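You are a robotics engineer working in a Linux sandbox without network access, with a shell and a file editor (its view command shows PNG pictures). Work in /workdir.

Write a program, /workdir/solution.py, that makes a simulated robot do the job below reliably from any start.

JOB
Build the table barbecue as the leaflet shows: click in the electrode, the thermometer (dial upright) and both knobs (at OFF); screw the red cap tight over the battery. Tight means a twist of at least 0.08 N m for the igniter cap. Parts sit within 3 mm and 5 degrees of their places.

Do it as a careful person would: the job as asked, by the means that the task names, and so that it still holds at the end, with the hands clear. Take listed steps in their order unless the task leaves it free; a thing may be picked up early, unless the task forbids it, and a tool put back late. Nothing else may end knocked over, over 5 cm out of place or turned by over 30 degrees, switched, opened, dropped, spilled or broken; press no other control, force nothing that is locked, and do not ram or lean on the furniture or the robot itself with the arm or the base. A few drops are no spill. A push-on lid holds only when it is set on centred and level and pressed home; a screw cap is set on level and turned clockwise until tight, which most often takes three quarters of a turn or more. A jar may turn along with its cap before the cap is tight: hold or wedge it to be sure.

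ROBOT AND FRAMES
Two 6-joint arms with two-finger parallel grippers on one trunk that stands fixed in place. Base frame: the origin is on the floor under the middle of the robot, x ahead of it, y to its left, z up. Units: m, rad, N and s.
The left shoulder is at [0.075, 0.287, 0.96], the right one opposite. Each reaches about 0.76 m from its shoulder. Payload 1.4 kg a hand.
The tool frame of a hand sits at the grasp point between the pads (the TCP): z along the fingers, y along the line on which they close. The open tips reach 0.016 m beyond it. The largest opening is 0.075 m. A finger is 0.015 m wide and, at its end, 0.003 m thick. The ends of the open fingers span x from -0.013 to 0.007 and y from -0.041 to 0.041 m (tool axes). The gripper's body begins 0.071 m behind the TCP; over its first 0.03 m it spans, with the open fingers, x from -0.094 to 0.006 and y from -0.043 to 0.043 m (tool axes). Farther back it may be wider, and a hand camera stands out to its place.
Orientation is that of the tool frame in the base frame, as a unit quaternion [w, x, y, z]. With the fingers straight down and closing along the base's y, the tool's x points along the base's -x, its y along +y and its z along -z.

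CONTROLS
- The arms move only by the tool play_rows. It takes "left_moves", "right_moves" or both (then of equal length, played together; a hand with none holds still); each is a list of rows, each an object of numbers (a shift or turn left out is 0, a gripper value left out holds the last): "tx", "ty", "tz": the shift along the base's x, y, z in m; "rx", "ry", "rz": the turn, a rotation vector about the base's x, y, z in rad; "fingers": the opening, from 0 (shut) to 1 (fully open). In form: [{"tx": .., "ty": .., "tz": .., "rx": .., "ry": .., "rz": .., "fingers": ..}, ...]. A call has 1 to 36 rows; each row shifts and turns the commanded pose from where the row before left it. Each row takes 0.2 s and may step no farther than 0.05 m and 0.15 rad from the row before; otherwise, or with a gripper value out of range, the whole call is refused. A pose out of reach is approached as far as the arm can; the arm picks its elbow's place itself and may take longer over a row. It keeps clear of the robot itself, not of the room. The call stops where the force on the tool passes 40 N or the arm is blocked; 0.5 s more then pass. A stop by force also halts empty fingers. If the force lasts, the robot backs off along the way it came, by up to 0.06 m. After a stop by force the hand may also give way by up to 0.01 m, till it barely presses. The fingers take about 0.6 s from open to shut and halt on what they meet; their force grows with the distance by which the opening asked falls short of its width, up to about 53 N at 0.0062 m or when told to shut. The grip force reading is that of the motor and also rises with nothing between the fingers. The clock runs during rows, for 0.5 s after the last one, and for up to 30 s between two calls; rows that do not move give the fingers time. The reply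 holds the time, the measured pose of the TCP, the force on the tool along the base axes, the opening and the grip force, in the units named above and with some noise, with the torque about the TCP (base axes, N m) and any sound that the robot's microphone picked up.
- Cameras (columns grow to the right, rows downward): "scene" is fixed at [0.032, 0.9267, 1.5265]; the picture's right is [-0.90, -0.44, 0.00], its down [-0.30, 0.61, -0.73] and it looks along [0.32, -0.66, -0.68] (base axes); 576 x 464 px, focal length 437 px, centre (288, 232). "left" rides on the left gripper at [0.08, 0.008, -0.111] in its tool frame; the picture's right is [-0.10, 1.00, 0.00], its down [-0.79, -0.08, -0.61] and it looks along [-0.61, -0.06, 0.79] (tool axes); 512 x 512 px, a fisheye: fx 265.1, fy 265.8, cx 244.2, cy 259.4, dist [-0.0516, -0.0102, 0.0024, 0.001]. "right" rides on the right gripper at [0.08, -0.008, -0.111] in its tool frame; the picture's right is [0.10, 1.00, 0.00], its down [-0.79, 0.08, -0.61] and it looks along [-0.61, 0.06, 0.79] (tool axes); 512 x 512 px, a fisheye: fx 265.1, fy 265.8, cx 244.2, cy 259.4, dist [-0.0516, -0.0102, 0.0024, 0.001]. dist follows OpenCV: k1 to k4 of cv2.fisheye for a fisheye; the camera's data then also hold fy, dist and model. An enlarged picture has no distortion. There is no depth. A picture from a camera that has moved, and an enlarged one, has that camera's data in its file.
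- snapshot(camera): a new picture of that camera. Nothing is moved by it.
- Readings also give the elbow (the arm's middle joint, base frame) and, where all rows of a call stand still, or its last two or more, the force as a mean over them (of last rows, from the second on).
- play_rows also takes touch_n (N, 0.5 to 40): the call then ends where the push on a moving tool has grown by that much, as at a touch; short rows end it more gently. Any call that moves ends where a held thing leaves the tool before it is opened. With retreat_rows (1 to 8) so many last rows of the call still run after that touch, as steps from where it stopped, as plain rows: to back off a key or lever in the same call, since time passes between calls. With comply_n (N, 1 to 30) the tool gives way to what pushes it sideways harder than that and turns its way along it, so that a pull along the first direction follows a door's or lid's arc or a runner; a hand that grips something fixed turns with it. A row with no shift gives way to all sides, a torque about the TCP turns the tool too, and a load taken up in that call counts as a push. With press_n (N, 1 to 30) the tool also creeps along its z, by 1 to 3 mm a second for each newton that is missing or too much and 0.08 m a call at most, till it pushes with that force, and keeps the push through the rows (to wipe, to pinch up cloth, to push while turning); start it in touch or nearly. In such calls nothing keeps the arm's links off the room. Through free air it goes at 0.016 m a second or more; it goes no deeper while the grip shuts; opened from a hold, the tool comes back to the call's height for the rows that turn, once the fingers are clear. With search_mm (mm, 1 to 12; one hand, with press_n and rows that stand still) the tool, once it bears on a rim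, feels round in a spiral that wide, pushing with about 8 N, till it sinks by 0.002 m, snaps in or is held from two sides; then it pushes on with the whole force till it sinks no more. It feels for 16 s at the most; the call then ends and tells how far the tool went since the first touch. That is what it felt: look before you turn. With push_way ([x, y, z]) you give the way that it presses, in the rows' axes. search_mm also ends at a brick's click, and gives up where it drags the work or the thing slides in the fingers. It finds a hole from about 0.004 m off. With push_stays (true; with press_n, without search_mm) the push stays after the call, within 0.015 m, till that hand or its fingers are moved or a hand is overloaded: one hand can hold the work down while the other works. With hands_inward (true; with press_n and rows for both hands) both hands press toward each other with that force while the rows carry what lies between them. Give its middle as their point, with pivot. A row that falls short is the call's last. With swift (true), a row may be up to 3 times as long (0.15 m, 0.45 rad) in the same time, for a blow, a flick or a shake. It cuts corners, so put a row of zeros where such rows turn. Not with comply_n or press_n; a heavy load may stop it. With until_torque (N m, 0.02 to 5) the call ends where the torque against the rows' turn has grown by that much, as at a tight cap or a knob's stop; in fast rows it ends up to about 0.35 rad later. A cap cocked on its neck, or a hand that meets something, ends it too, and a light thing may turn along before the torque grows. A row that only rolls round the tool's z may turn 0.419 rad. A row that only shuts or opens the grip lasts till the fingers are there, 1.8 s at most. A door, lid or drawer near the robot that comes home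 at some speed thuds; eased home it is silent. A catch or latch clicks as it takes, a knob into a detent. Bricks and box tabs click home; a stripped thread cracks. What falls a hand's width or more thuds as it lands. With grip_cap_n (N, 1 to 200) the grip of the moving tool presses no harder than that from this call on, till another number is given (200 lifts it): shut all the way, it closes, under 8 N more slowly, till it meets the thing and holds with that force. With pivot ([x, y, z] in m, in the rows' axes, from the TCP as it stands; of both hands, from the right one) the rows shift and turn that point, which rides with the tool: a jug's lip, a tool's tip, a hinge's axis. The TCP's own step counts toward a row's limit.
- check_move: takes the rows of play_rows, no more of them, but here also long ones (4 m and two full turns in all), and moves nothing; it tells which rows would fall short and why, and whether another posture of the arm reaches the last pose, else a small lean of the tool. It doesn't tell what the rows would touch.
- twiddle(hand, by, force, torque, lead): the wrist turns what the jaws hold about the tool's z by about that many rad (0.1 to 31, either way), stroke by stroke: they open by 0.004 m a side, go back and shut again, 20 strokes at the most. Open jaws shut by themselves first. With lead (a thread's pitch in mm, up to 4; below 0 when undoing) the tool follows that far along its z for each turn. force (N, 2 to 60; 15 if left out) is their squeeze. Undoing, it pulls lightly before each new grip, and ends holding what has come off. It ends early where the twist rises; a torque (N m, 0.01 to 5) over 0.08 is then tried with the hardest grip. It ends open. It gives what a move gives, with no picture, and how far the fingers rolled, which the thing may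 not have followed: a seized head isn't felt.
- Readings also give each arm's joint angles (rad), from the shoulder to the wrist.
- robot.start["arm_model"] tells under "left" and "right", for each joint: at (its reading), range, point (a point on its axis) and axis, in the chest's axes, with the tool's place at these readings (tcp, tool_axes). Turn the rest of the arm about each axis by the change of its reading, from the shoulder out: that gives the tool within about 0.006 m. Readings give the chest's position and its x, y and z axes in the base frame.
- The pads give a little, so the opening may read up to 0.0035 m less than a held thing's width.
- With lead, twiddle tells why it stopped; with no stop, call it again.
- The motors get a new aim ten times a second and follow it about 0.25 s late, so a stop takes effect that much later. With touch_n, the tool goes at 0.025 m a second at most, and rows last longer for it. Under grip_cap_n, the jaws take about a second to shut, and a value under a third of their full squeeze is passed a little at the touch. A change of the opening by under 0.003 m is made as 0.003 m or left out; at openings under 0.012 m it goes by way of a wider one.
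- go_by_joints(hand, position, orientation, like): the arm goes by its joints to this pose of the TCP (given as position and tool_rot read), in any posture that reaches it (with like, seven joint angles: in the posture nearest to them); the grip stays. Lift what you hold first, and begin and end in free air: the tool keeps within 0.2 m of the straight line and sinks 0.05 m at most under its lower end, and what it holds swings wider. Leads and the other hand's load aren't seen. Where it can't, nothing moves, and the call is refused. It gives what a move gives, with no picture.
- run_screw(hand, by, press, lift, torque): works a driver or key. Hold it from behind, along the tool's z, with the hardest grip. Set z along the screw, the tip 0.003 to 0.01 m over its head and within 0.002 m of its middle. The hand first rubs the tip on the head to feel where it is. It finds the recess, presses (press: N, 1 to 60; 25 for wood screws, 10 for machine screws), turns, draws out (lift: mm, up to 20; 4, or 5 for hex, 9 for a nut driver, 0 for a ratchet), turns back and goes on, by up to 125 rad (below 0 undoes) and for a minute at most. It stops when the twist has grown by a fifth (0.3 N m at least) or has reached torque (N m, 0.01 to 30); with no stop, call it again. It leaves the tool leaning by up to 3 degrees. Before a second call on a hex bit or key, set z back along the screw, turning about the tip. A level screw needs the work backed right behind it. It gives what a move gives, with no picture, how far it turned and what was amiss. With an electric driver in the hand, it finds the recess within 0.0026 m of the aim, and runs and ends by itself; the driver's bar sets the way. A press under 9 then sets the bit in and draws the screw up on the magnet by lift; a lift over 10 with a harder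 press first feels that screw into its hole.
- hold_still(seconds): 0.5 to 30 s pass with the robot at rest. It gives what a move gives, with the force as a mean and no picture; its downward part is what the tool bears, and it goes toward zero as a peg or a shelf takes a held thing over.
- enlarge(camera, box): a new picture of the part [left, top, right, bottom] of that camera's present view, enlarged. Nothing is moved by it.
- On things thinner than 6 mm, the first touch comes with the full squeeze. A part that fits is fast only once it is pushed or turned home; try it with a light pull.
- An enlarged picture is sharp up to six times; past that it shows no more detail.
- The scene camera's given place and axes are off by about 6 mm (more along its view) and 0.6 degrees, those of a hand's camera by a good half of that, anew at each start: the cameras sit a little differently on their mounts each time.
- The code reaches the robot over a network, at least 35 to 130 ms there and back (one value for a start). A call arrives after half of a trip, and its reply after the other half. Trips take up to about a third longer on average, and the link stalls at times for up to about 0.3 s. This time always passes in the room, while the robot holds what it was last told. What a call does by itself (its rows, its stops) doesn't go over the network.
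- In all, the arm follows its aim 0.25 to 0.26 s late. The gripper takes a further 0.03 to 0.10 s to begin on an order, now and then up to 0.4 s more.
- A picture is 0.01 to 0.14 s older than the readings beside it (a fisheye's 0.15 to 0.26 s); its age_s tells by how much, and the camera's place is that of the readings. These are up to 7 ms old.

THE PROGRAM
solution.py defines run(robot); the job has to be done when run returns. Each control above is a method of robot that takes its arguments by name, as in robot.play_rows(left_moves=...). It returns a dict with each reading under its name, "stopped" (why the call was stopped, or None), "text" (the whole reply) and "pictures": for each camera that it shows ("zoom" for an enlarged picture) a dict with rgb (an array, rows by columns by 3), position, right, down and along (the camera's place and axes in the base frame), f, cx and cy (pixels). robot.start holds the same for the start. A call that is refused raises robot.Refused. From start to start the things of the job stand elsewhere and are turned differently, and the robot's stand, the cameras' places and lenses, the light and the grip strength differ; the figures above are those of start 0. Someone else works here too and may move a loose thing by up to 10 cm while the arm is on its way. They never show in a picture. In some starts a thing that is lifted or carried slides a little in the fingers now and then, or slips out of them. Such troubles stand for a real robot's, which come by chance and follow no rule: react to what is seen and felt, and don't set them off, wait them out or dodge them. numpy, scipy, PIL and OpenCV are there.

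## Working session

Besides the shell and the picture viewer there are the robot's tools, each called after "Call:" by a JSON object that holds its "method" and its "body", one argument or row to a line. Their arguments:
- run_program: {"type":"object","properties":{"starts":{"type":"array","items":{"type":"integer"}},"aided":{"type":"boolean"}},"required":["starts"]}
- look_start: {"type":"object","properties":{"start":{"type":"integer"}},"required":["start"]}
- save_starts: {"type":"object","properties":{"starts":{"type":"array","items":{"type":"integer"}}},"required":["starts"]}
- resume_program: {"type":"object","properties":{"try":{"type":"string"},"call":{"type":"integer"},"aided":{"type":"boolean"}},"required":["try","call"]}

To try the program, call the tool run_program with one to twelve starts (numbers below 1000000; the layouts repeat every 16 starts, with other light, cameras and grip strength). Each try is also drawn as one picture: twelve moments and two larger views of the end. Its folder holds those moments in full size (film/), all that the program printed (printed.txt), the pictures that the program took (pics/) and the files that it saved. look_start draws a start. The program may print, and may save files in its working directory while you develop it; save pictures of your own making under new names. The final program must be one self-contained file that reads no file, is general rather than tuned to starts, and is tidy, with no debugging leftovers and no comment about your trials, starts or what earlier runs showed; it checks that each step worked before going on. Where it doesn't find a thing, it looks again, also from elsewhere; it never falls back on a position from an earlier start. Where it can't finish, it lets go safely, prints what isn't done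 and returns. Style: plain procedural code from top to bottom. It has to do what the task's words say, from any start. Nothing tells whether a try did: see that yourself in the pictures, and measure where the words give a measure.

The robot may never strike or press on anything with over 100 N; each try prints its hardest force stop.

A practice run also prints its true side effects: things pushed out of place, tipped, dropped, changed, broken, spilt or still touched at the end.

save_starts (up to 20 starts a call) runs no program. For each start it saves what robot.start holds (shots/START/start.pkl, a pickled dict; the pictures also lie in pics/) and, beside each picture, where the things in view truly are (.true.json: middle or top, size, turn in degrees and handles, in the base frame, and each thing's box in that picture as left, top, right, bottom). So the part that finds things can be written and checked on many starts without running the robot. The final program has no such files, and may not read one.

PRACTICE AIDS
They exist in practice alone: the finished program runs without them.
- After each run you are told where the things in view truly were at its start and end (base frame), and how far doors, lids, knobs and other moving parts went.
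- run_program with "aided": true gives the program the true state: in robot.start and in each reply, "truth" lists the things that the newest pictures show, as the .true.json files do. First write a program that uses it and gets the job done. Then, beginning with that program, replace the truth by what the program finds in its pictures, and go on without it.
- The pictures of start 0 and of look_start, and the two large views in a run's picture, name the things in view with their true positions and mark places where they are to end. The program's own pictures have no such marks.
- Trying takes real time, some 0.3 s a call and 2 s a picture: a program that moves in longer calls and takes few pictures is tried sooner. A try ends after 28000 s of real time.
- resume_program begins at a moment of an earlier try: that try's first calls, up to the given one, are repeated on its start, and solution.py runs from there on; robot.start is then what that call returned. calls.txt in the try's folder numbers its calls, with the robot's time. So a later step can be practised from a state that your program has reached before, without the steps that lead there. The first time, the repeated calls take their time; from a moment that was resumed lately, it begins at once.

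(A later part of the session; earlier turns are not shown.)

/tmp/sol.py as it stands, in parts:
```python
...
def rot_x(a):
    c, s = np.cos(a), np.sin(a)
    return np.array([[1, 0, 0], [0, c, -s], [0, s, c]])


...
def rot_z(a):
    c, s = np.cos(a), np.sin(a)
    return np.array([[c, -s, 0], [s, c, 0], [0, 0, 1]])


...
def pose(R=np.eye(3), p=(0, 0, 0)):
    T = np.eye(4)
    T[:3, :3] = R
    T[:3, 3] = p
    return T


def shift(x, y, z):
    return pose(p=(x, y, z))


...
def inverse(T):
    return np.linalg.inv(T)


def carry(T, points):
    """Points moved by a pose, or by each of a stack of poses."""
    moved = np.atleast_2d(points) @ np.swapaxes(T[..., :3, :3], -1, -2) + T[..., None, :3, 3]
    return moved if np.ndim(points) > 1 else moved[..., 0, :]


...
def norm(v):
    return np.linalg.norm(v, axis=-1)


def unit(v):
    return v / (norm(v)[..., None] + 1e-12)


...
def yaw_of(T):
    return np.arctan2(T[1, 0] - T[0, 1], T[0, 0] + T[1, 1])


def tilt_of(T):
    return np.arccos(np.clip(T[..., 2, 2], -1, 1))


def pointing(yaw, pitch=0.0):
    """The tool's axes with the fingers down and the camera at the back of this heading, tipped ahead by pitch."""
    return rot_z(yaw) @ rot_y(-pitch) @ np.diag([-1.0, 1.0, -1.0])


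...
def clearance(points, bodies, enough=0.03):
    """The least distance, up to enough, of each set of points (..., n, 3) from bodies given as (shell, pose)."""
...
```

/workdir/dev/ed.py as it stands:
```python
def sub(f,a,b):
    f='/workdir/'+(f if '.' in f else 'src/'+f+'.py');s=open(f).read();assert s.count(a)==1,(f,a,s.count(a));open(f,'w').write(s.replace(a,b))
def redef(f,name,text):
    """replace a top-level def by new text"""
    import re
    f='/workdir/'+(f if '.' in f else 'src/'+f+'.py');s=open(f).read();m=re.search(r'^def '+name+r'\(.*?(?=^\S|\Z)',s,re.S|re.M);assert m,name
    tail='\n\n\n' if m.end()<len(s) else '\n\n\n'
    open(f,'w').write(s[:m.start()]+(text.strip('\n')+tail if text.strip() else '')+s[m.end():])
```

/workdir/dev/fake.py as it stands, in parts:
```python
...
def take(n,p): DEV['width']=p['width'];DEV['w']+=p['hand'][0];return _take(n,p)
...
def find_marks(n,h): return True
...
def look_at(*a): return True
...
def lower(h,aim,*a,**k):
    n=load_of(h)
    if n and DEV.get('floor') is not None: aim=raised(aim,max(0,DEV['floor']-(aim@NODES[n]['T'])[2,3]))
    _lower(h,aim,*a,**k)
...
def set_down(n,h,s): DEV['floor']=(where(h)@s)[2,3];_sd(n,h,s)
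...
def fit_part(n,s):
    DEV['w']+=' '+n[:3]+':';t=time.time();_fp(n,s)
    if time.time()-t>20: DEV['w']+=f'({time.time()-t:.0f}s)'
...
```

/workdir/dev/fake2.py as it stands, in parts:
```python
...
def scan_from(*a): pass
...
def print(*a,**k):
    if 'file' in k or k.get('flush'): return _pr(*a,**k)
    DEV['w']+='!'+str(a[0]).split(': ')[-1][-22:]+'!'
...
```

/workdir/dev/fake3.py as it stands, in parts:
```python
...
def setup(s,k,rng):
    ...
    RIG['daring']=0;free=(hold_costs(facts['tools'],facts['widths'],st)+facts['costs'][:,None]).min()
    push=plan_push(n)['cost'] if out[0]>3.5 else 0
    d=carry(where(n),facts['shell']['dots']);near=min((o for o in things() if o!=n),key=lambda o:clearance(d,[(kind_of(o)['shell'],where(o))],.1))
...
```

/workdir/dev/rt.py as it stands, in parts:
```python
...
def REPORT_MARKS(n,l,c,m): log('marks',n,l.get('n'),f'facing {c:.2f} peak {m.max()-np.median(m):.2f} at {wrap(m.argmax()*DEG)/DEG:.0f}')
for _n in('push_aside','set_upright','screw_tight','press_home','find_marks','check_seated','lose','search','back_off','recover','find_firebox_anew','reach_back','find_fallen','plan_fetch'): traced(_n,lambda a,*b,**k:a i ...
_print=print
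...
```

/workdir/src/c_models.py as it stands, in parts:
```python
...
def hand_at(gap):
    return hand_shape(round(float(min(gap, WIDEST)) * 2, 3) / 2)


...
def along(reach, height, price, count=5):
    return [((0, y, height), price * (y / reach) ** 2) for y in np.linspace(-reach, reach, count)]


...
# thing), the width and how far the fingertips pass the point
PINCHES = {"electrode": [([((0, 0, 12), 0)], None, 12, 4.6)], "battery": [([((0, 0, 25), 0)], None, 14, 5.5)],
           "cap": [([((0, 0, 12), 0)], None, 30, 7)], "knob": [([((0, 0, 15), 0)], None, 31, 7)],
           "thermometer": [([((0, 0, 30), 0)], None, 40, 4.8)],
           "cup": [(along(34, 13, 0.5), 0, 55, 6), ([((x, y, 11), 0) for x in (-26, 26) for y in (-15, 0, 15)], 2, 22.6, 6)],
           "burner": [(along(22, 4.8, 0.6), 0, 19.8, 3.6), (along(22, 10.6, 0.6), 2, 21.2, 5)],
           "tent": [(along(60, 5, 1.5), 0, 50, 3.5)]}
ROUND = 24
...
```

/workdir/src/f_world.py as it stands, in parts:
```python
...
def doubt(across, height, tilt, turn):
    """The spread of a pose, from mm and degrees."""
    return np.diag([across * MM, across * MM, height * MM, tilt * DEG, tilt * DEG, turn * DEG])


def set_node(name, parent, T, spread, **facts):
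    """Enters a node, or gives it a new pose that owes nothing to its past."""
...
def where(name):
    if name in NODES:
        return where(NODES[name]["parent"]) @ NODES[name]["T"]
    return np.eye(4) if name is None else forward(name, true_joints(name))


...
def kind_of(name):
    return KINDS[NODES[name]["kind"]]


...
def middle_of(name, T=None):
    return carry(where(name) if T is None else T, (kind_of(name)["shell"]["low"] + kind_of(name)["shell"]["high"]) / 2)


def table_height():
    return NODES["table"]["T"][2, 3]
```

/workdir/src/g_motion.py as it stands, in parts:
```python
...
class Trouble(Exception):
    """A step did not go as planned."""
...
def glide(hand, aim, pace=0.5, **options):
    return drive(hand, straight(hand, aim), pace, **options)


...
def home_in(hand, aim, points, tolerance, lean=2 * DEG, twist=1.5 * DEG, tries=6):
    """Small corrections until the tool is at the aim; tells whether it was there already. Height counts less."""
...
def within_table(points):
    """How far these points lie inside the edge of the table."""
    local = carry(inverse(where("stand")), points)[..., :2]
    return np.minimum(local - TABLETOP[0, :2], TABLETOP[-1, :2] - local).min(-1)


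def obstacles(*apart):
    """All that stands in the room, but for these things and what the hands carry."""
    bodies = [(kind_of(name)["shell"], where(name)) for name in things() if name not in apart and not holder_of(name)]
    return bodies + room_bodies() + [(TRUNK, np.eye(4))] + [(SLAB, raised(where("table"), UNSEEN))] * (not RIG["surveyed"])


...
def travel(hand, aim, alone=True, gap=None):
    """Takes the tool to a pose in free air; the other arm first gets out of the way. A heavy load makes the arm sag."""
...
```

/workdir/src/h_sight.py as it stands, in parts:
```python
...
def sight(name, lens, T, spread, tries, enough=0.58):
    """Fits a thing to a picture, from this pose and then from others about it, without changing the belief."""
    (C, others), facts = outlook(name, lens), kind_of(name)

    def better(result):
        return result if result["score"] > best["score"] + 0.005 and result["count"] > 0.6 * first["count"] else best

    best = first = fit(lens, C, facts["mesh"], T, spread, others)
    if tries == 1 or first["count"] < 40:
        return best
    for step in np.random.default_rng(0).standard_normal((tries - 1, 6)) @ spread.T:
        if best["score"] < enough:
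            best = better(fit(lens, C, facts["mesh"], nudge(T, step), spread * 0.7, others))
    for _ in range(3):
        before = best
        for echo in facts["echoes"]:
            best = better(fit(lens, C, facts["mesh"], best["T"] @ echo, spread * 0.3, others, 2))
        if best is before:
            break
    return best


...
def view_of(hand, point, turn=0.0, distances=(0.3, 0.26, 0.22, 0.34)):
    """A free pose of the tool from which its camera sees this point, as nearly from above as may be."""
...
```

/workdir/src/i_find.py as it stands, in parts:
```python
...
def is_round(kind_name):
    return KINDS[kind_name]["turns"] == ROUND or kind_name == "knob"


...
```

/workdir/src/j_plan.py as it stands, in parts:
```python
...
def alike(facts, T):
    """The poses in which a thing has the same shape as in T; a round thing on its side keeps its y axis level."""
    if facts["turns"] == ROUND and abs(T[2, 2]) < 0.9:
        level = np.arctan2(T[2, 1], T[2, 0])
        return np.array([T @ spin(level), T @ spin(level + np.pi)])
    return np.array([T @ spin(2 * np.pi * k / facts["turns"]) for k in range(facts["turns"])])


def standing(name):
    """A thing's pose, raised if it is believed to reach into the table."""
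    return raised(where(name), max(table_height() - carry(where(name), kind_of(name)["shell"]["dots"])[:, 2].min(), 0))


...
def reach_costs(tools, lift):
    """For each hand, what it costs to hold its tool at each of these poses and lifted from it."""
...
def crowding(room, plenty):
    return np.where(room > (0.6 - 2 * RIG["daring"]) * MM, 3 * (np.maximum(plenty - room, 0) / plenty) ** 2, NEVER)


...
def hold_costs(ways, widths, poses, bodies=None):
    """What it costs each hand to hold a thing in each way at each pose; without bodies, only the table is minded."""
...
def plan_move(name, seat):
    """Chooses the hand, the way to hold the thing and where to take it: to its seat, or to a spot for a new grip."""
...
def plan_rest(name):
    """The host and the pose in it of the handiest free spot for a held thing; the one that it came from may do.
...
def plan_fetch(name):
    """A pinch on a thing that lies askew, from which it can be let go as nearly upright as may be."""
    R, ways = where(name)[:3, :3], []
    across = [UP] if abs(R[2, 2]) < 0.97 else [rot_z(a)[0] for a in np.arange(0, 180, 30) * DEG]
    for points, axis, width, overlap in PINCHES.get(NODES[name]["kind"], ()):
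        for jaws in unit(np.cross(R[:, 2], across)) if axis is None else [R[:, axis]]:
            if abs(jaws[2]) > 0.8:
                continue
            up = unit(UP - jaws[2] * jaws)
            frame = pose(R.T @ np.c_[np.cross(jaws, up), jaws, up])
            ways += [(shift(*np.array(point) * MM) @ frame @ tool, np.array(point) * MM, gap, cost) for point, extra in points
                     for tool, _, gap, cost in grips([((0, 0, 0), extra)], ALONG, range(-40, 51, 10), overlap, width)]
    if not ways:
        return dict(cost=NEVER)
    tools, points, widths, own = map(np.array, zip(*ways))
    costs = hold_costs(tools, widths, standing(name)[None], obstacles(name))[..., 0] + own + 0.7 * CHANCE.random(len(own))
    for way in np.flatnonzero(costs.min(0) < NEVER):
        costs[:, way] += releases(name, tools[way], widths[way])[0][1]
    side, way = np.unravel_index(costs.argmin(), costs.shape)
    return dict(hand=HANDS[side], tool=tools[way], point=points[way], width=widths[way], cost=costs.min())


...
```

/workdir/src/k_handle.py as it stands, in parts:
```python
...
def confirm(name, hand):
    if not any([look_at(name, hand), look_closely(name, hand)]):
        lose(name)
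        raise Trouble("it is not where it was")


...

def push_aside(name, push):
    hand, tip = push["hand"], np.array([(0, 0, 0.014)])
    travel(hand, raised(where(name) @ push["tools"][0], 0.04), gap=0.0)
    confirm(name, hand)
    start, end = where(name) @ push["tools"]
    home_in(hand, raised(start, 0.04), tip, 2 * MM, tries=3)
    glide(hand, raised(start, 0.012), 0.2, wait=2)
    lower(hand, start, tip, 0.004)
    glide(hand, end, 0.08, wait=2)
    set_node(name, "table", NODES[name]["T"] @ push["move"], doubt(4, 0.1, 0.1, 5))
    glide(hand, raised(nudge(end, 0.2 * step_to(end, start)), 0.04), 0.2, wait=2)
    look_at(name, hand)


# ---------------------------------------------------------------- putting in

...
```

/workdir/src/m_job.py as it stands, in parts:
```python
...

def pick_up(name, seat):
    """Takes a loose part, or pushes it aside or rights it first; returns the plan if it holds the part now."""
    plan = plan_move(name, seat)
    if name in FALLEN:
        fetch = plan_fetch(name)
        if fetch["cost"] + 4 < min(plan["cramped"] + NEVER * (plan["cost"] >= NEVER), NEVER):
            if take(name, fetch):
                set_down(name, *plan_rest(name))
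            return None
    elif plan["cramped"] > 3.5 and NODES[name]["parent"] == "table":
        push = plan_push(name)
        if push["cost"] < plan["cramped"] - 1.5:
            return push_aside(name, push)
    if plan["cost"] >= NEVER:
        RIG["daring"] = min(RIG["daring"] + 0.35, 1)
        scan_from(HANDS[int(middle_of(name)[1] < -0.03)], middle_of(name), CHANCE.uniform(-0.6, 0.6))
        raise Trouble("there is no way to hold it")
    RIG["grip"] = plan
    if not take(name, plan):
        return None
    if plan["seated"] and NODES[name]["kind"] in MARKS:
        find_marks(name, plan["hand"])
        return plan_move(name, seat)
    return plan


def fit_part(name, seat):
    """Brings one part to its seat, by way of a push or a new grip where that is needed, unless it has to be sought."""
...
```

```bash
cd /workdir; cp -r src bak/src_047; cat > /tmp/e.py <<'E'
exec(open('/workdir/dev/ed.py').read())
redef('j_plan','plan_push','''
def slides(name, bodies):
    """Shifts over the table for a thing, each after the cost of taking it from there, the best first."""
    facts, T, found = kind_of(name), where(name), []
    dots = carry(T, facts["shell"]["dots"])
    tight = min(clearance(dots, bodies) - MM, 4 * MM)
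    for heading in yaw_of(T) + np.radians(range(0, 360, 45 if is_round(NODES[name]["kind"]) else 90)):
        for far in (0.015, 0.025, 0.04, 0.06, 0.085, 0.11):
            move = far * rot_z(heading)[:, 0]
            if clearance(dots + move, bodies) < tight or within_table(dots + move).min() < 0:
                break
            costs = hold_costs(facts["tools"], facts["widths"], alike(facts, shift(*move) @ T), bodies) + facts["costs"][:, None]
            found.append((20 * far + min(costs.min(), 30 - 200 * clearance(dots + move, bodies, 0.05)), move))
    return sorted(found, key=lambda slide: slide[0])


def finger_spots(name, way):
    """Where the shut fingertips can be set to slide a thing this way: behind it, or pressed on it."""
    middle = middle_of(name) * (1, 1, 0) + table_height() * UP
    reach = ((carry(where(name), kind_of(name)["shell"]["dots"]) - middle) @ way).max()
    spots = [(middle - (reach + back) * way + 4 * MM * UP, False) for back in (7 * MM, 12 * MM, 18 * MM)]
    if NODES[name]["kind"] == "tent" and reach < 0.04:
        spots.append((middle - 4 * MM * way + 20 * MM * UP, True))
    return spots + [(middle + (reach - 0.017) * way + 3 * MM * UP, True)] * (name == "cup")


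def plan_push(name):
    """How the shut fingers can slide a thing to where it is easier to take; they come and go along their own length."""
    bodies, best, hand = obstacles(name), dict(cost=NEVER), hand_at(0.0)
    turns = np.array([pose(rot_z(yaw) @ rot_x(roll) @ pointing(0, pitch)) for yaw, roll, pitch in np.radians(list(
        itertools.product(range(0, 360, 30), (0, -22, 22, -45, 45), (-25, 0, 25, 45))))])
    lowest = hand["hull"][(turns[:, 2, :3] @ hand["hull"].T).argmin(1)]
    turns = np.array([T @ shift(*-tip) for T, tip in zip(turns, lowest) if tip[2] > 0])
    for after, move in slides(name, bodies)[:12]:
        for spot, pressed in finger_spots(name, unit(move)) if after < best["cost"] else ():
            starts = shift(*spot) @ turns
            slack = clearance(carry(starts, hand["shell"]["dots"]), [(kind_of(name)["shell"], where(name))], 0.02)
            ends = np.array([shift(*move + max(gap, 0) * unit(move)) @ T for T, gap in zip(starts, slack)])
            stations = np.array([starts @ shift(0, 0, -0.04), starts, (starts + ends) / 2, ends, ends @ shift(0, 0, -0.04)])
            costs = reach_costs(stations[[0, 1, 3, 4]], 0).max(1) + 2 * (np.pi - tilt_of(starts)) ** 2
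            worth = (costs.min(0) < NEVER) & (pressed | (slack > 3 * MM))
            if worth.any():
                costs[:, worth] += crowding(clearance(carry(stations[:, worth], hand["shell"]["dots"]), bodies).min(0) - MM, 9 * MM)
                side, k = np.unravel_index(np.where(worth, costs, NEVER).argmin(), costs.shape)
                if costs[side, k] < NEVER and after + 0.2 * costs[side, k] + pressed < best["cost"]:
                    best = dict(cost=after + 0.2 * costs[side, k] + pressed, hand=HANDS[side], pressed=pressed, move=move,
                                tools=inverse(where(name)) @ stations[[1, 3], k])
    return best
''')
redef('k_handle','push_aside','''
def push_aside(name, push):
    hand, tip, back = push["hand"], np.array([(0, 0, 0.014)]), shift(0, 0, -0.04)
    travel(hand, where(name) @ push["tools"][0] @ back, gap=0.0)
    look_at(name, hand) or confirm(name, hand)
    start, end = where(name) @ push["tools"]
    home_in(hand, start @ back, tip, 2 * MM, tries=3)
    glide(hand, start @ shift(0, 0, -0.012), 0.2, wait=2)
    lower(hand, start @ shift(0, 0, 0.005 * push["pressed"]), tip, 0.004, -start[:3, 2])
    glide(hand, end, 0.08, wait=2, **dict(press_n=4, push_way=[0, 0, -1]) if push["pressed"] else {})
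    set_node(name, "table", inverse(where("table")) @ shift(*push["move"]) @ where(name), doubt(4, 0.1, 0.1, 5))
    glide(hand, shift(*-4 * MM * unit(push["move"])) @ end @ back, 0.2, wait=2)
    travel(hand, view_of(hand, middle_of(name), distances=(0.24, 0.3)))
    confirm(name, hand)
''')
sub('c_models','''"tent": [(along(60, 5, 1.5), 0, 50, 3.5)]}''','''"tent": [(along(60, 5, 1.5), 0, 50, 3.5), ([((0, y, 2.5), 1) for y in range(-60, 61, 30)], 0, 50, 2)]}''')
sub('c_models','''"battery": [([((0, 0, 25), 0)], None, 14, 5.5)],
           "cap": [([((0, 0, 12), 0)], None, 30, 7)], "knob": [([((0, 0, 15), 0)], None, 31, 7)],
''','''
           "battery": [([((0, 0, 25), 0)], None, 14, 5.5), ([((0, 0, 25), 2)], 2, 50, 5)],
           "cap": [([((0, 0, 12), 0)], None, 30, 7), ([((0, 0, 12), 1)], 2, 24, 7)],
           "knob": [([((0, 0, 15), 0)], None, 31, 7), ([((0, 0, 12), 1)], 2, 24, 7)],
''')
sub('c_models','''12, 4.6)], 
''','''12, 4.6)],
''')
sub('j_plan','range(-40, 51, 10), overlap, width)]','range(-40, 61, 10), overlap, width)]')
redef('m_job','pick_up','''
def pick_up(name, seat):
    """Takes a loose part, or pushes it aside or rights it first; returns the plan if it holds the part now."""
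    plan = plan_move(name, seat)
    direct = plan["cramped"] if plan["cost"] < NEVER else NEVER
    fetch = plan_fetch(name) if name in FALLEN or direct >= NEVER else dict(cost=NEVER)
    best = min(direct, fetch["cost"] + 4)
    if best > 3.5 + 8 * (name in FALLEN) and NODES[name]["parent"] == "table" and middle_of(name)[2] < table_height() + 0.03:
        push = plan_push(name)
        if push["cost"] < min(best, NEVER) - 1.5:
            return push_aside(name, push)
    if best >= NEVER:
        RIG["daring"] = min(RIG["daring"] + 0.35, 1)
        scan_from(HANDS[int(middle_of(name)[1] < -0.03)], middle_of(name), CHANCE.uniform(-0.6, 0.6))
        raise Trouble("there is no way to hold it")
    if best < direct:
        if take(name, fetch):
            set_down(name, *plan_rest(name))
        return None
    RIG["grip"] = plan
    if not take(name, plan):
        return None
    if plan["seated"] and NODES[name]["kind"] in MARKS:
        find_marks(name, plan["hand"])
        return plan_move(name, seat)
    return plan
''')
E
python /tmp/e.py; sed -n '/^PINCHES/,/^ROUND/p' src/c_models.py; sed -n '/^def joints_for/,/^def /p;/^def forearm_points/,/^def /p' src/*.py | head -50
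time (python dev/fake3.py 100 1 400 > /tmp/fa.txt 2>&1 & python dev/fake3.py 101 2 400 > /tmp/fb.txt 2>&1; wait); cat /tmp/fa.txt /tmp/fb.txt | wc -l; cat /tmp/fa.txt /tmp/fb.txt | grep -E 'BAD|Error' | sort | cut -c1-120;  tail -3 /tmp/fa.txt
```

```text
PINCHES = {"electrode": [([((0, 0, 12), 0)], None, 12, 4.6)],
           "battery": [([((0, 0, 25), 0)], None, 14, 5.5), ([((0, 0, 25), 2)], 2, 50, 5)],
           "cap": [([((0, 0, 12), 0)], None, 30, 7), ([((0, 0, 12), 1)], 2, 24, 7)],
           "knob": [([((0, 0, 15), 0)], None, 31, 7), ([((0, 0, 12), 1)], 2, 24, 7)],
           "thermometer": [([((0, 0, 30), 0)], None, 40, 4.8)],
           "cup": [(along(34, 13, 0.5), 0, 55, 6), ([((x, y, 11), 0) for x in (-26, 26) for y in (-15, 0, 15)], 2, 22.6, 6)],
           "burner": [(along(22, 4.8, 0.6), 0, 19.8, 3.6), (along(22, 10.6, 0.6), 2, 21.2, 5)],
           "tent": [(along(60, 5, 1.5), 0, 50, 3.5), ([((0, y, 2.5), 1) for y in range(-60, 61, 30)], 0, 50, 2)]}
ROUND = 24
def joints_for(hand, T):
    """Joint angles (elbow up) for one tool pose or a stack of them; NaN where the arm is too short."""
    s = SIDE[hand]
    R = T[..., :3, :3]
    w = T[..., :3, 3] - R @ WRIST_TO_TCP - arm_base(hand)
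    swing = np.arctan2(w[..., 1], w[..., 0])
    c, n = np.cos(swing)[..., None], np.sin(swing)[..., None]
    outward, sideways = c * R[..., 0, :] + n * R[..., 1, :], c * R[..., 1, :] - n * R[..., 0, :]
    q5 = np.arccos(np.clip(s * sideways[..., 2], -1, 1))
    q6 = np.arctan2(s * sideways[..., 0], sideways[..., 1])
    pitch = np.arctan2(outward[..., 2], R[..., 2, 2]) % (2 * np.pi)
    r = np.hypot(w[..., 0], w[..., 1]) - SHOULDER - WRIST * np.sin(pitch)
    u = w[..., 2] - WRIST * np.cos(pitch)
    fore = norm(FOREARM)
    cosine = (r * r + u * u - UPPER_ARM ** 2 - fore ** 2) / (2 * UPPER_ARM * fore)
    bend = np.arccos(np.where(abs(cosine) < 1, cosine, np.nan))
    q2 = np.arctan2(r, u) - np.arctan2(fore * np.sin(bend), UPPER_ARM + fore * np.cos(bend))
    q3 = bend + np.arctan2(-FOREARM[0], FOREARM[2])
    return np.stack([s * swing, q2, q3, pitch - q2 - q3, q5, q6], -1)


def forearm_points(hand, q):
def forearm_points(hand, q):
    """Dots on the forearm and on the beak of its elbow, for one posture or a stack of them."""
    x, y, z = FOREARM_DOTS.T
    upper, fore, swing = q[..., 1:2], q[..., 1:2] + q[..., 2:3], SIDE[hand] * q[..., :1]
    out = SHOULDER + UPPER_ARM * np.sin(upper) + x * np.cos(fore) + z * np.sin(fore)
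    up = UPPER_ARM * np.cos(upper) + z * np.cos(fore) - x * np.sin(fore)
    return arm_base(hand) + np.stack([out * np.cos(swing) - y * np.sin(swing), out * np.sin(swing) + y * np.cos(swing), up], -1)


def joint_room(q):
761
electrode 10 682152 [416.  94.] cost 99.0 99.0 free 0.0 push 99.0 firebox 5 BAD
knob 13 593947 [391.  85.] cost 99.0 99.0 free 0.0 push 99.0 firebox 22 BAD
tent 2 421730 [750. -13.] cost 99.0 99.0 free 99.0 push 99.0 stand 20 BAD
tent 4 839881 [531. 111.] cost 99.0 99.0 free 0.1 push 99.0 firebox 18 BAD
electrode 5 689344 [ 393. -212.] cost 99.0 99.0 free 0.0 push 0.9 thermometer 14 
burner 13 106749 [ 600. -274.] cost 0.2 free 0.2 push 0.0 cap 12 
burner 5 384244 [ 594. -307.] cost 0.2 free 0.2 push 0.0 tent 3 19 
real	1m35.317s
user	2m46.596s
sys	0m5.856s
```

```bash
cd /workdir; cat > dev/fake4.py <<'E'
# cramped placements through the whole of fit_part: python dev/fake4.py tag seed count
import sys
src=open('/workdir/dev/fake3.py').read().split("\nif __name__")[0];exec(src)
_pa=push_aside
def push_aside(n,p): DEV['w']+=f"<{p['hand'][0]}{norm(p['move'])/MM:.0f}{'p'*p['pressed']} {p['cost']:.0f}>";return _pa(n,p)
def scan_from(*a): pass
def lose(n,f=False): raise RuntimeError('lost')
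for i in range(int(sys.argv[3])):
    s=rng.integers(16);k=kinds[rng.integers(len(kinds))];seed=rng.integers(1e6);r=setup(s,k,np.random.default_rng(seed))
    if not r or k=='thermometer' and tilt_of(where(r[0]))<.3: continue
    n,seat=r;facts=kind_of(n);c=(hold_costs(facts['tools'],facts['widths'],alike(facts,standing(n)),obstacles(n))+facts['costs'][:,None]).min()
    if c<6: continue
    DEV['w']='';t=time.time();m=np.rint(middle_of(n)[:2]/MM);res='FAIL'
    for a in range(5):
        try: fit_part(n,seat);res='ok';break
        except Trouble as e: DEV['w']+='!'+str(e)[-14:]
        except Exception: print(traceback.format_exc()[-400:]);break
    print(res,k,s,seed,m,'%.0f'%min(c,99),DEV['w'][:150],'%.0fs'%(time.time()-t),flush=True)
E
time (python dev/fake4.py 100 1 300 > /tmp/fa.txt 2>&1 & python dev/fake4.py 101 2 300 > /tmp/fb.txt 2>&1; wait); cat /tmp/fa.txt /tmp/fb.txt | sort | cut -c1-170
```

```text
FAIL burner 14 784564 [ 486. -182.] 99  bur:<r25 1>! move: 'width' bur:<r25 1>! move: 'width' bur:<r25 1>! move: 'width' bur:<r25 1>! move: 'width' bur:<r25 1>! move: 'wi
FAIL burner 3 466463 [ 748. -241.] 99  bur:<r15 26>! move: 'width' bur:<r15 26>! move: 'width' bur:<r15 26>! move: 'width' bur:<r15 26>! move: 'width' bur:<r15 26>! move:
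FAIL cap 12 251267 [286. 236.] 99  cap:<l40 1>!no free way cap:<l40 1>!no free way cap:<l40 1>!no free way cap:<l40 1>!no free way cap:<l40 1>!no free way 101s
FAIL cap 12 873345 [291. 180.] 99  cap:<l60 1>!no free way cap:<l60 1>!no free way cap:<l60 1>!no free way cap:<l60 1>!no free way cap:<l60 1>!no free way 111s
FAIL cup 1 646162 [423. 254.] 99  cup:<l40p 5>! move: 'width' cup:<l40p 5>! move: 'width' cup:<l40p 5>! move: 'width' cup:<l40p 5>! move: 'width' cup:<l40p 5>! move: 'wid
FAIL cup 1 967784 [403. 285.] 99  cup:<l85p 4>! move: 'width' cup:<l85p 4>! move: 'width' cup:<l85p 4>! move: 'width' cup:<l85p 4>! move: 'width' cup:<l85p 4>! move: 'wid
FAIL electrode 1 865588 [441.  68.] 99  ele:<l15 2>! move: 'width' ele:<l15 2>! move: 'width' ele:<l15 2>! move: 'width' ele:<l15 2>! move: 'width' ele:<l15 2>! move: 'wi
FAIL electrode 10 682152 [416.  94.] 99  ele:!way to hold it ele:!way to hold it ele:!way to hold it ele:!way to hold it ele:!way to hold it 43s
FAIL electrode 2 826002 [404. 122.] 99  ele:<r15 1>! move: 'width' ele:<r15 1>! move: 'width' ele:<r15 1>! move: 'width' ele:<r15 1>! move: 'width' ele:<r15 1>! move: 'wi
FAIL electrode 2 952029 [405. 121.] 99  ele:<r15 1>! move: 'width' ele:<r15 1>! move: 'width' ele:<r15 1>! move: 'width' ele:<r15 1>! move: 'width' ele:<r15 1>! move: 'wi
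FAIL electrode 7 70449 [352. -45.] 99  ele:<l25 1>! move: 'width' ele:<l25 1>! move: 'width' ele:<l25 1>! move: 'width' ele:<l25 1>! move: 'width' ele:<l25 1>! move: 'wid
FAIL knob 13 593947 [391.  85.] 99  kno:!way to hold it kno:!way to hold it kno:!way to hold it kno:!way to hold it kno:!way to hold it 54s
FAIL knob 9 625225 [344. 144.] 99  kno:<l85 2>! move: 'width' kno:<l85 2>! move: 'width' kno:<l85 2>! move: 'width' kno:<l85 2>! move: 'width' kno:<l85 2>! move: 'width' 
FAIL tent 0 791360 [519.  34.] 99  ten:<r40p 2>! move: 'width' ten:<r40p 2>! move: 'width' ten:<r40p 2>! move: 'width' ten:<r40p 2>! move: 'width' ten:<r40p 2>! move: 'wi
FAIL tent 0 882692 [466.  30.] 8  ten:<r40 1>! move: 'width' ten:<r40 1>! move: 'width' ten:<r40 1>! move: 'width' ten:<r40 1>! move: 'width' ten:<r40 1>! move: 'width' 2
FAIL tent 12 632089 [516.  73.] 99  ten:<r25 1>! move: 'width' ten:<r25 1>! move: 'width' ten:<r25 1>! move: 'width' ten:<r25 1>! move: 'width' ten:<r25 1>! move: 'width'
FAIL tent 13 866135 [527.  -2.] 99  ten:<r40p 2>! move: 'width' ten:<r40p 2>! move: 'width' ten:<r40p 2>! move: 'width' ten:<r40p 2>! move: 'width' ten:<r40p 2>! move: 'w
FAIL tent 2 403112 [617.  74.] 10  ten:<r25p 2>! move: 'width' ten:<r25p 2>! move: 'width' ten:<r25p 2>! move: 'width' ten:<r25p 2>! move: 'width' ten:<r25p 2>! move: 'wi
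FAIL tent 2 460252 [617.  80.] 99  ten:<l25p 3>! move: 'width' ten:<l25p 3>! move: 'width' ten:<l25p 3>! move: 'width' ten:<l25p 3>! move: 'width' ten:<l25p 3>! move: 'wi
FAIL tent 2 674689 [510.  78.] 99  ten:<r25 1>! move: 'width' ten:<r25 1>! move: 'width' ten:<r25 1>! move: 'width' ten:<r25 1>! move: 'width' ten:<r25 1>! move: 'width' 
FAIL tent 2 969925 [627.  75.] 99  ten:<r25p 2>! move: 'width' ten:<r25p 2>! move: 'width' ten:<r25p 2>! move: 'width' ten:<r25p 2>! move: 'width' ten:<r25p 2>! move: 'wi
FAIL tent 3 486175 [542.  45.] 99  ten:<l40p 3>! move: 'width' ten:<l40p 3>! move: 'width' ten:<l40p 3>! move: 'width' ten:<l40p 3>! move: 'width' ten:<l40p 3>! move: 'wi
FAIL tent 3 640781 [569.  23.] 99  ten:<r15 2>! move: 'width' ten:<r15 2>! move: 'width' ten:<r15 2>! move: 'width' ten:<r15 2>! move: 'width' ten:<r15 2>! move: 'width' 
FAIL tent 4 137485 [478.  73.] 99  ten:<r40 2>! move: 'width' ten:<r40 2>! move: 'width' ten:<r40 2>! move: 'width' ten:<r40 2>! move: 'width' ten:<r40 2>! move: 'width' 
FAIL tent 4 839881 [531. 111.] 99  ten:!way to hold it ten:!way to hold it ten:!way to hold it ten:!way to hold it ten:!way to hold it 38s
FAIL tent 6 196169 [361.  96.] 99  ten:<l40p 2>! move: 'width' ten:<l40p 2>! move: 'width' ten:<l40p 2>! move: 'width' ten:<l40p 2>! move: 'width' ten:<l40p 2>! move: 'wi
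FAIL tent 6 675678 [358.  98.] 99  ten:<l40p 2>! move: 'width' ten:<l40p 2>! move: 'width' ten:<l40p 2>! move: 'width' ten:<l40p 2>! move: 'width' ten:<l40p 2>! move: 'wi
FAIL tent 6 952584 [376.  88.] 99  ten:<l25p 2>! move: 'width' ten:<l25p 2>! move: 'width' ten:<l25p 2>! move: 'width' ten:<l25p 2>! move: 'width' ten:<l25p 2>! move: 'wi
FAIL tent 7 416419 [484.  31.] 99  ten:<r25 1>! move: 'width' ten:<r25 1>! move: 'width' ten:<r25 1>! move: 'width' ten:<r25 1>! move: 'width' ten:<r25 1>! move: 'width' 
FAIL tent 8 280016 [608.  23.] 99  ten:<r25 2>! move: 'width' ten:<r25 2>! move: 'width' ten:<r25 2>! move: 'width' ten:<r25 2>! move: 'width' ten:<r25 2>! move: 'width' 
real	7m19.495s
user	11m41.574s
sys	0m21.459s
```

```bash
cd /workdir; cat /tmp/fa.txt /tmp/fb.txt | awk '{print $2":"$3":"$4}' | sort -u > dev/cramped.txt; python - <<'E'
exec(open('/workdir/dev/ed.py').read())
sub('dev/fake4.py','def push_aside(n,p): ','def push_aside(n,p): DEV["width"]=0;')
sub('dev/fake4.py','''for i in range(int(sys.argv[3])):
    s=rng.integers(16);k=kinds[rng.integers(len(kinds))];seed=rng.integers(1e6);r=''','''for spec in sys.argv[3:]:
    k,s,seed=spec.split(':');s=int(s);seed=int(seed);r=''')
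sub('dev/fake4.py','range(5)','range(3)')
sub('j_plan','''.max(1) + 2 * (np.pi - tilt_of(starts)) ** 2
''','''.max(1) + 2 * (np.pi - tilt_of(starts)) ** 2
            costs += 20 * RIG["daring"] * CHANCE.random(costs.shape)
''')
E
time (python dev/fake4.py 100 1 $(awk 'NR%2' dev/cramped.txt | grep -vE '682152|593947|839881') > /tmp/fa.txt 2>&1 & python dev/fake4.py 101 2 $(awk 'NR%2==0' dev/cramped.txt| grep -vE '682152|593947|839881') > /tmp/fb.txt 2>&1; wait); cat /tmp/fa.txt /tmp/fb.txt | sort | cut -c1-170
```

```text
FAIL burner 3 466463 [ 748. -241.] 99  bur:<r15 26><r15 27><r15 26><r15 27><r15 26><r15 27><r15 26><r15 27><r15 26>!it to its seat bur:<r15 27><r15 26><r15 27><r15 26><r1
FAIL cap 12 251267 [286. 236.] 99  cap:<l40 1>!no free way cap:<l40 1>!no free way cap:<l40 1>!no free way 71s
FAIL cap 12 873345 [291. 180.] 99  cap:<l60 1>!no free way cap:<l60 1>!no free way cap:<l60 1>!no free way 76s
ok burner 14 784564 [ 486. -182.] 99  bur:<r25 1>r.l. 4s
ok cup 1 646162 [423. 254.] 99  cup:<l40p 5>l.l. 20s
ok cup 1 967784 [403. 285.] 99  cup:<l85p 4>l. 7s
ok electrode 1 865588 [441.  68.] 99  ele:<l15 2>l.r.l. 7s
ok electrode 2 826002 [404. 122.] 99  ele:<r15 1>l.r.l. 10s
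ok electrode 2 952029 [405. 121.] 99  ele:<r15 1>l.r.l. 10s
ok electrode 7 70449 [352. -45.] 99  ele:<l25 1>r.r.l. 8s
ok knob 9 625225 [344. 144.] 99  kno:<l85 2>l. 7s
ok tent 0 791360 [519.  34.] 99  ten:<r40p 2>l. 3s
ok tent 0 882692 [466.  30.] 8  ten:<r40 1>l. 5s
ok tent 12 632089 [516.  73.] 99  ten:<r25 1>l. 4s
ok tent 13 866135 [527.  -2.] 99  ten:<r40p 2>l. 5s
ok tent 2 403112 [617.  74.] 10  ten:<r25p 2>l.l. 4s
ok tent 2 460252 [617.  80.] 99  ten:<l25p 3>l.l. 3s
ok tent 2 674689 [510.  78.] 99  ten:<r25 1>l. 3s
ok tent 2 969925 [627.  75.] 99  ten:<r25p 2>l.l. 3s
ok tent 3 486175 [542.  45.] 99  ten:<l40p 3>l. 2s
ok tent 3 640781 [569.  23.] 99  ten:<r15 2>l. 3s
ok tent 4 137485 [478.  73.] 99  ten:<r40 2>l. 5s
ok tent 6 196169 [361.  96.] 99  ten:<l40p 2>l. 5s
ok tent 6 675678 [358.  98.] 99  ten:<l40p 2>l. 6s
ok tent 6 952584 [376.  88.] 99  ten:<l25p 2>l. 6s
ok tent 7 416419 [484.  31.] 99  ten:<r25 1>l. 3s
ok tent 8 280016 [608.  23.] 99  ten:<r25 2>l. 2s
real	2m30.797s
user	4m49.298s
sys	0m6.462s
```

```bash
cd /workdir && ls && wc -l src/*.py
```

```text
bak
build.py
dev
lg
log.txt
mont.py
pics
runs
shots
solution.py
src
start0
v
   108 src/a_base.py
   110 src/b_mesh.py
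   247 src/c_models.py
   192 src/d_fit.py
    85 src/e_arm.py
   225 src/f_world.py
   275 src/g_motion.py
   164 src/h_sight.py
   389 src/i_find.py
   128 src/i_gone.py
   318 src/j_plan.py
   298 src/k_handle.py
    98 src/l_turn.py
   216 src/m_job.py
  2853 total
```

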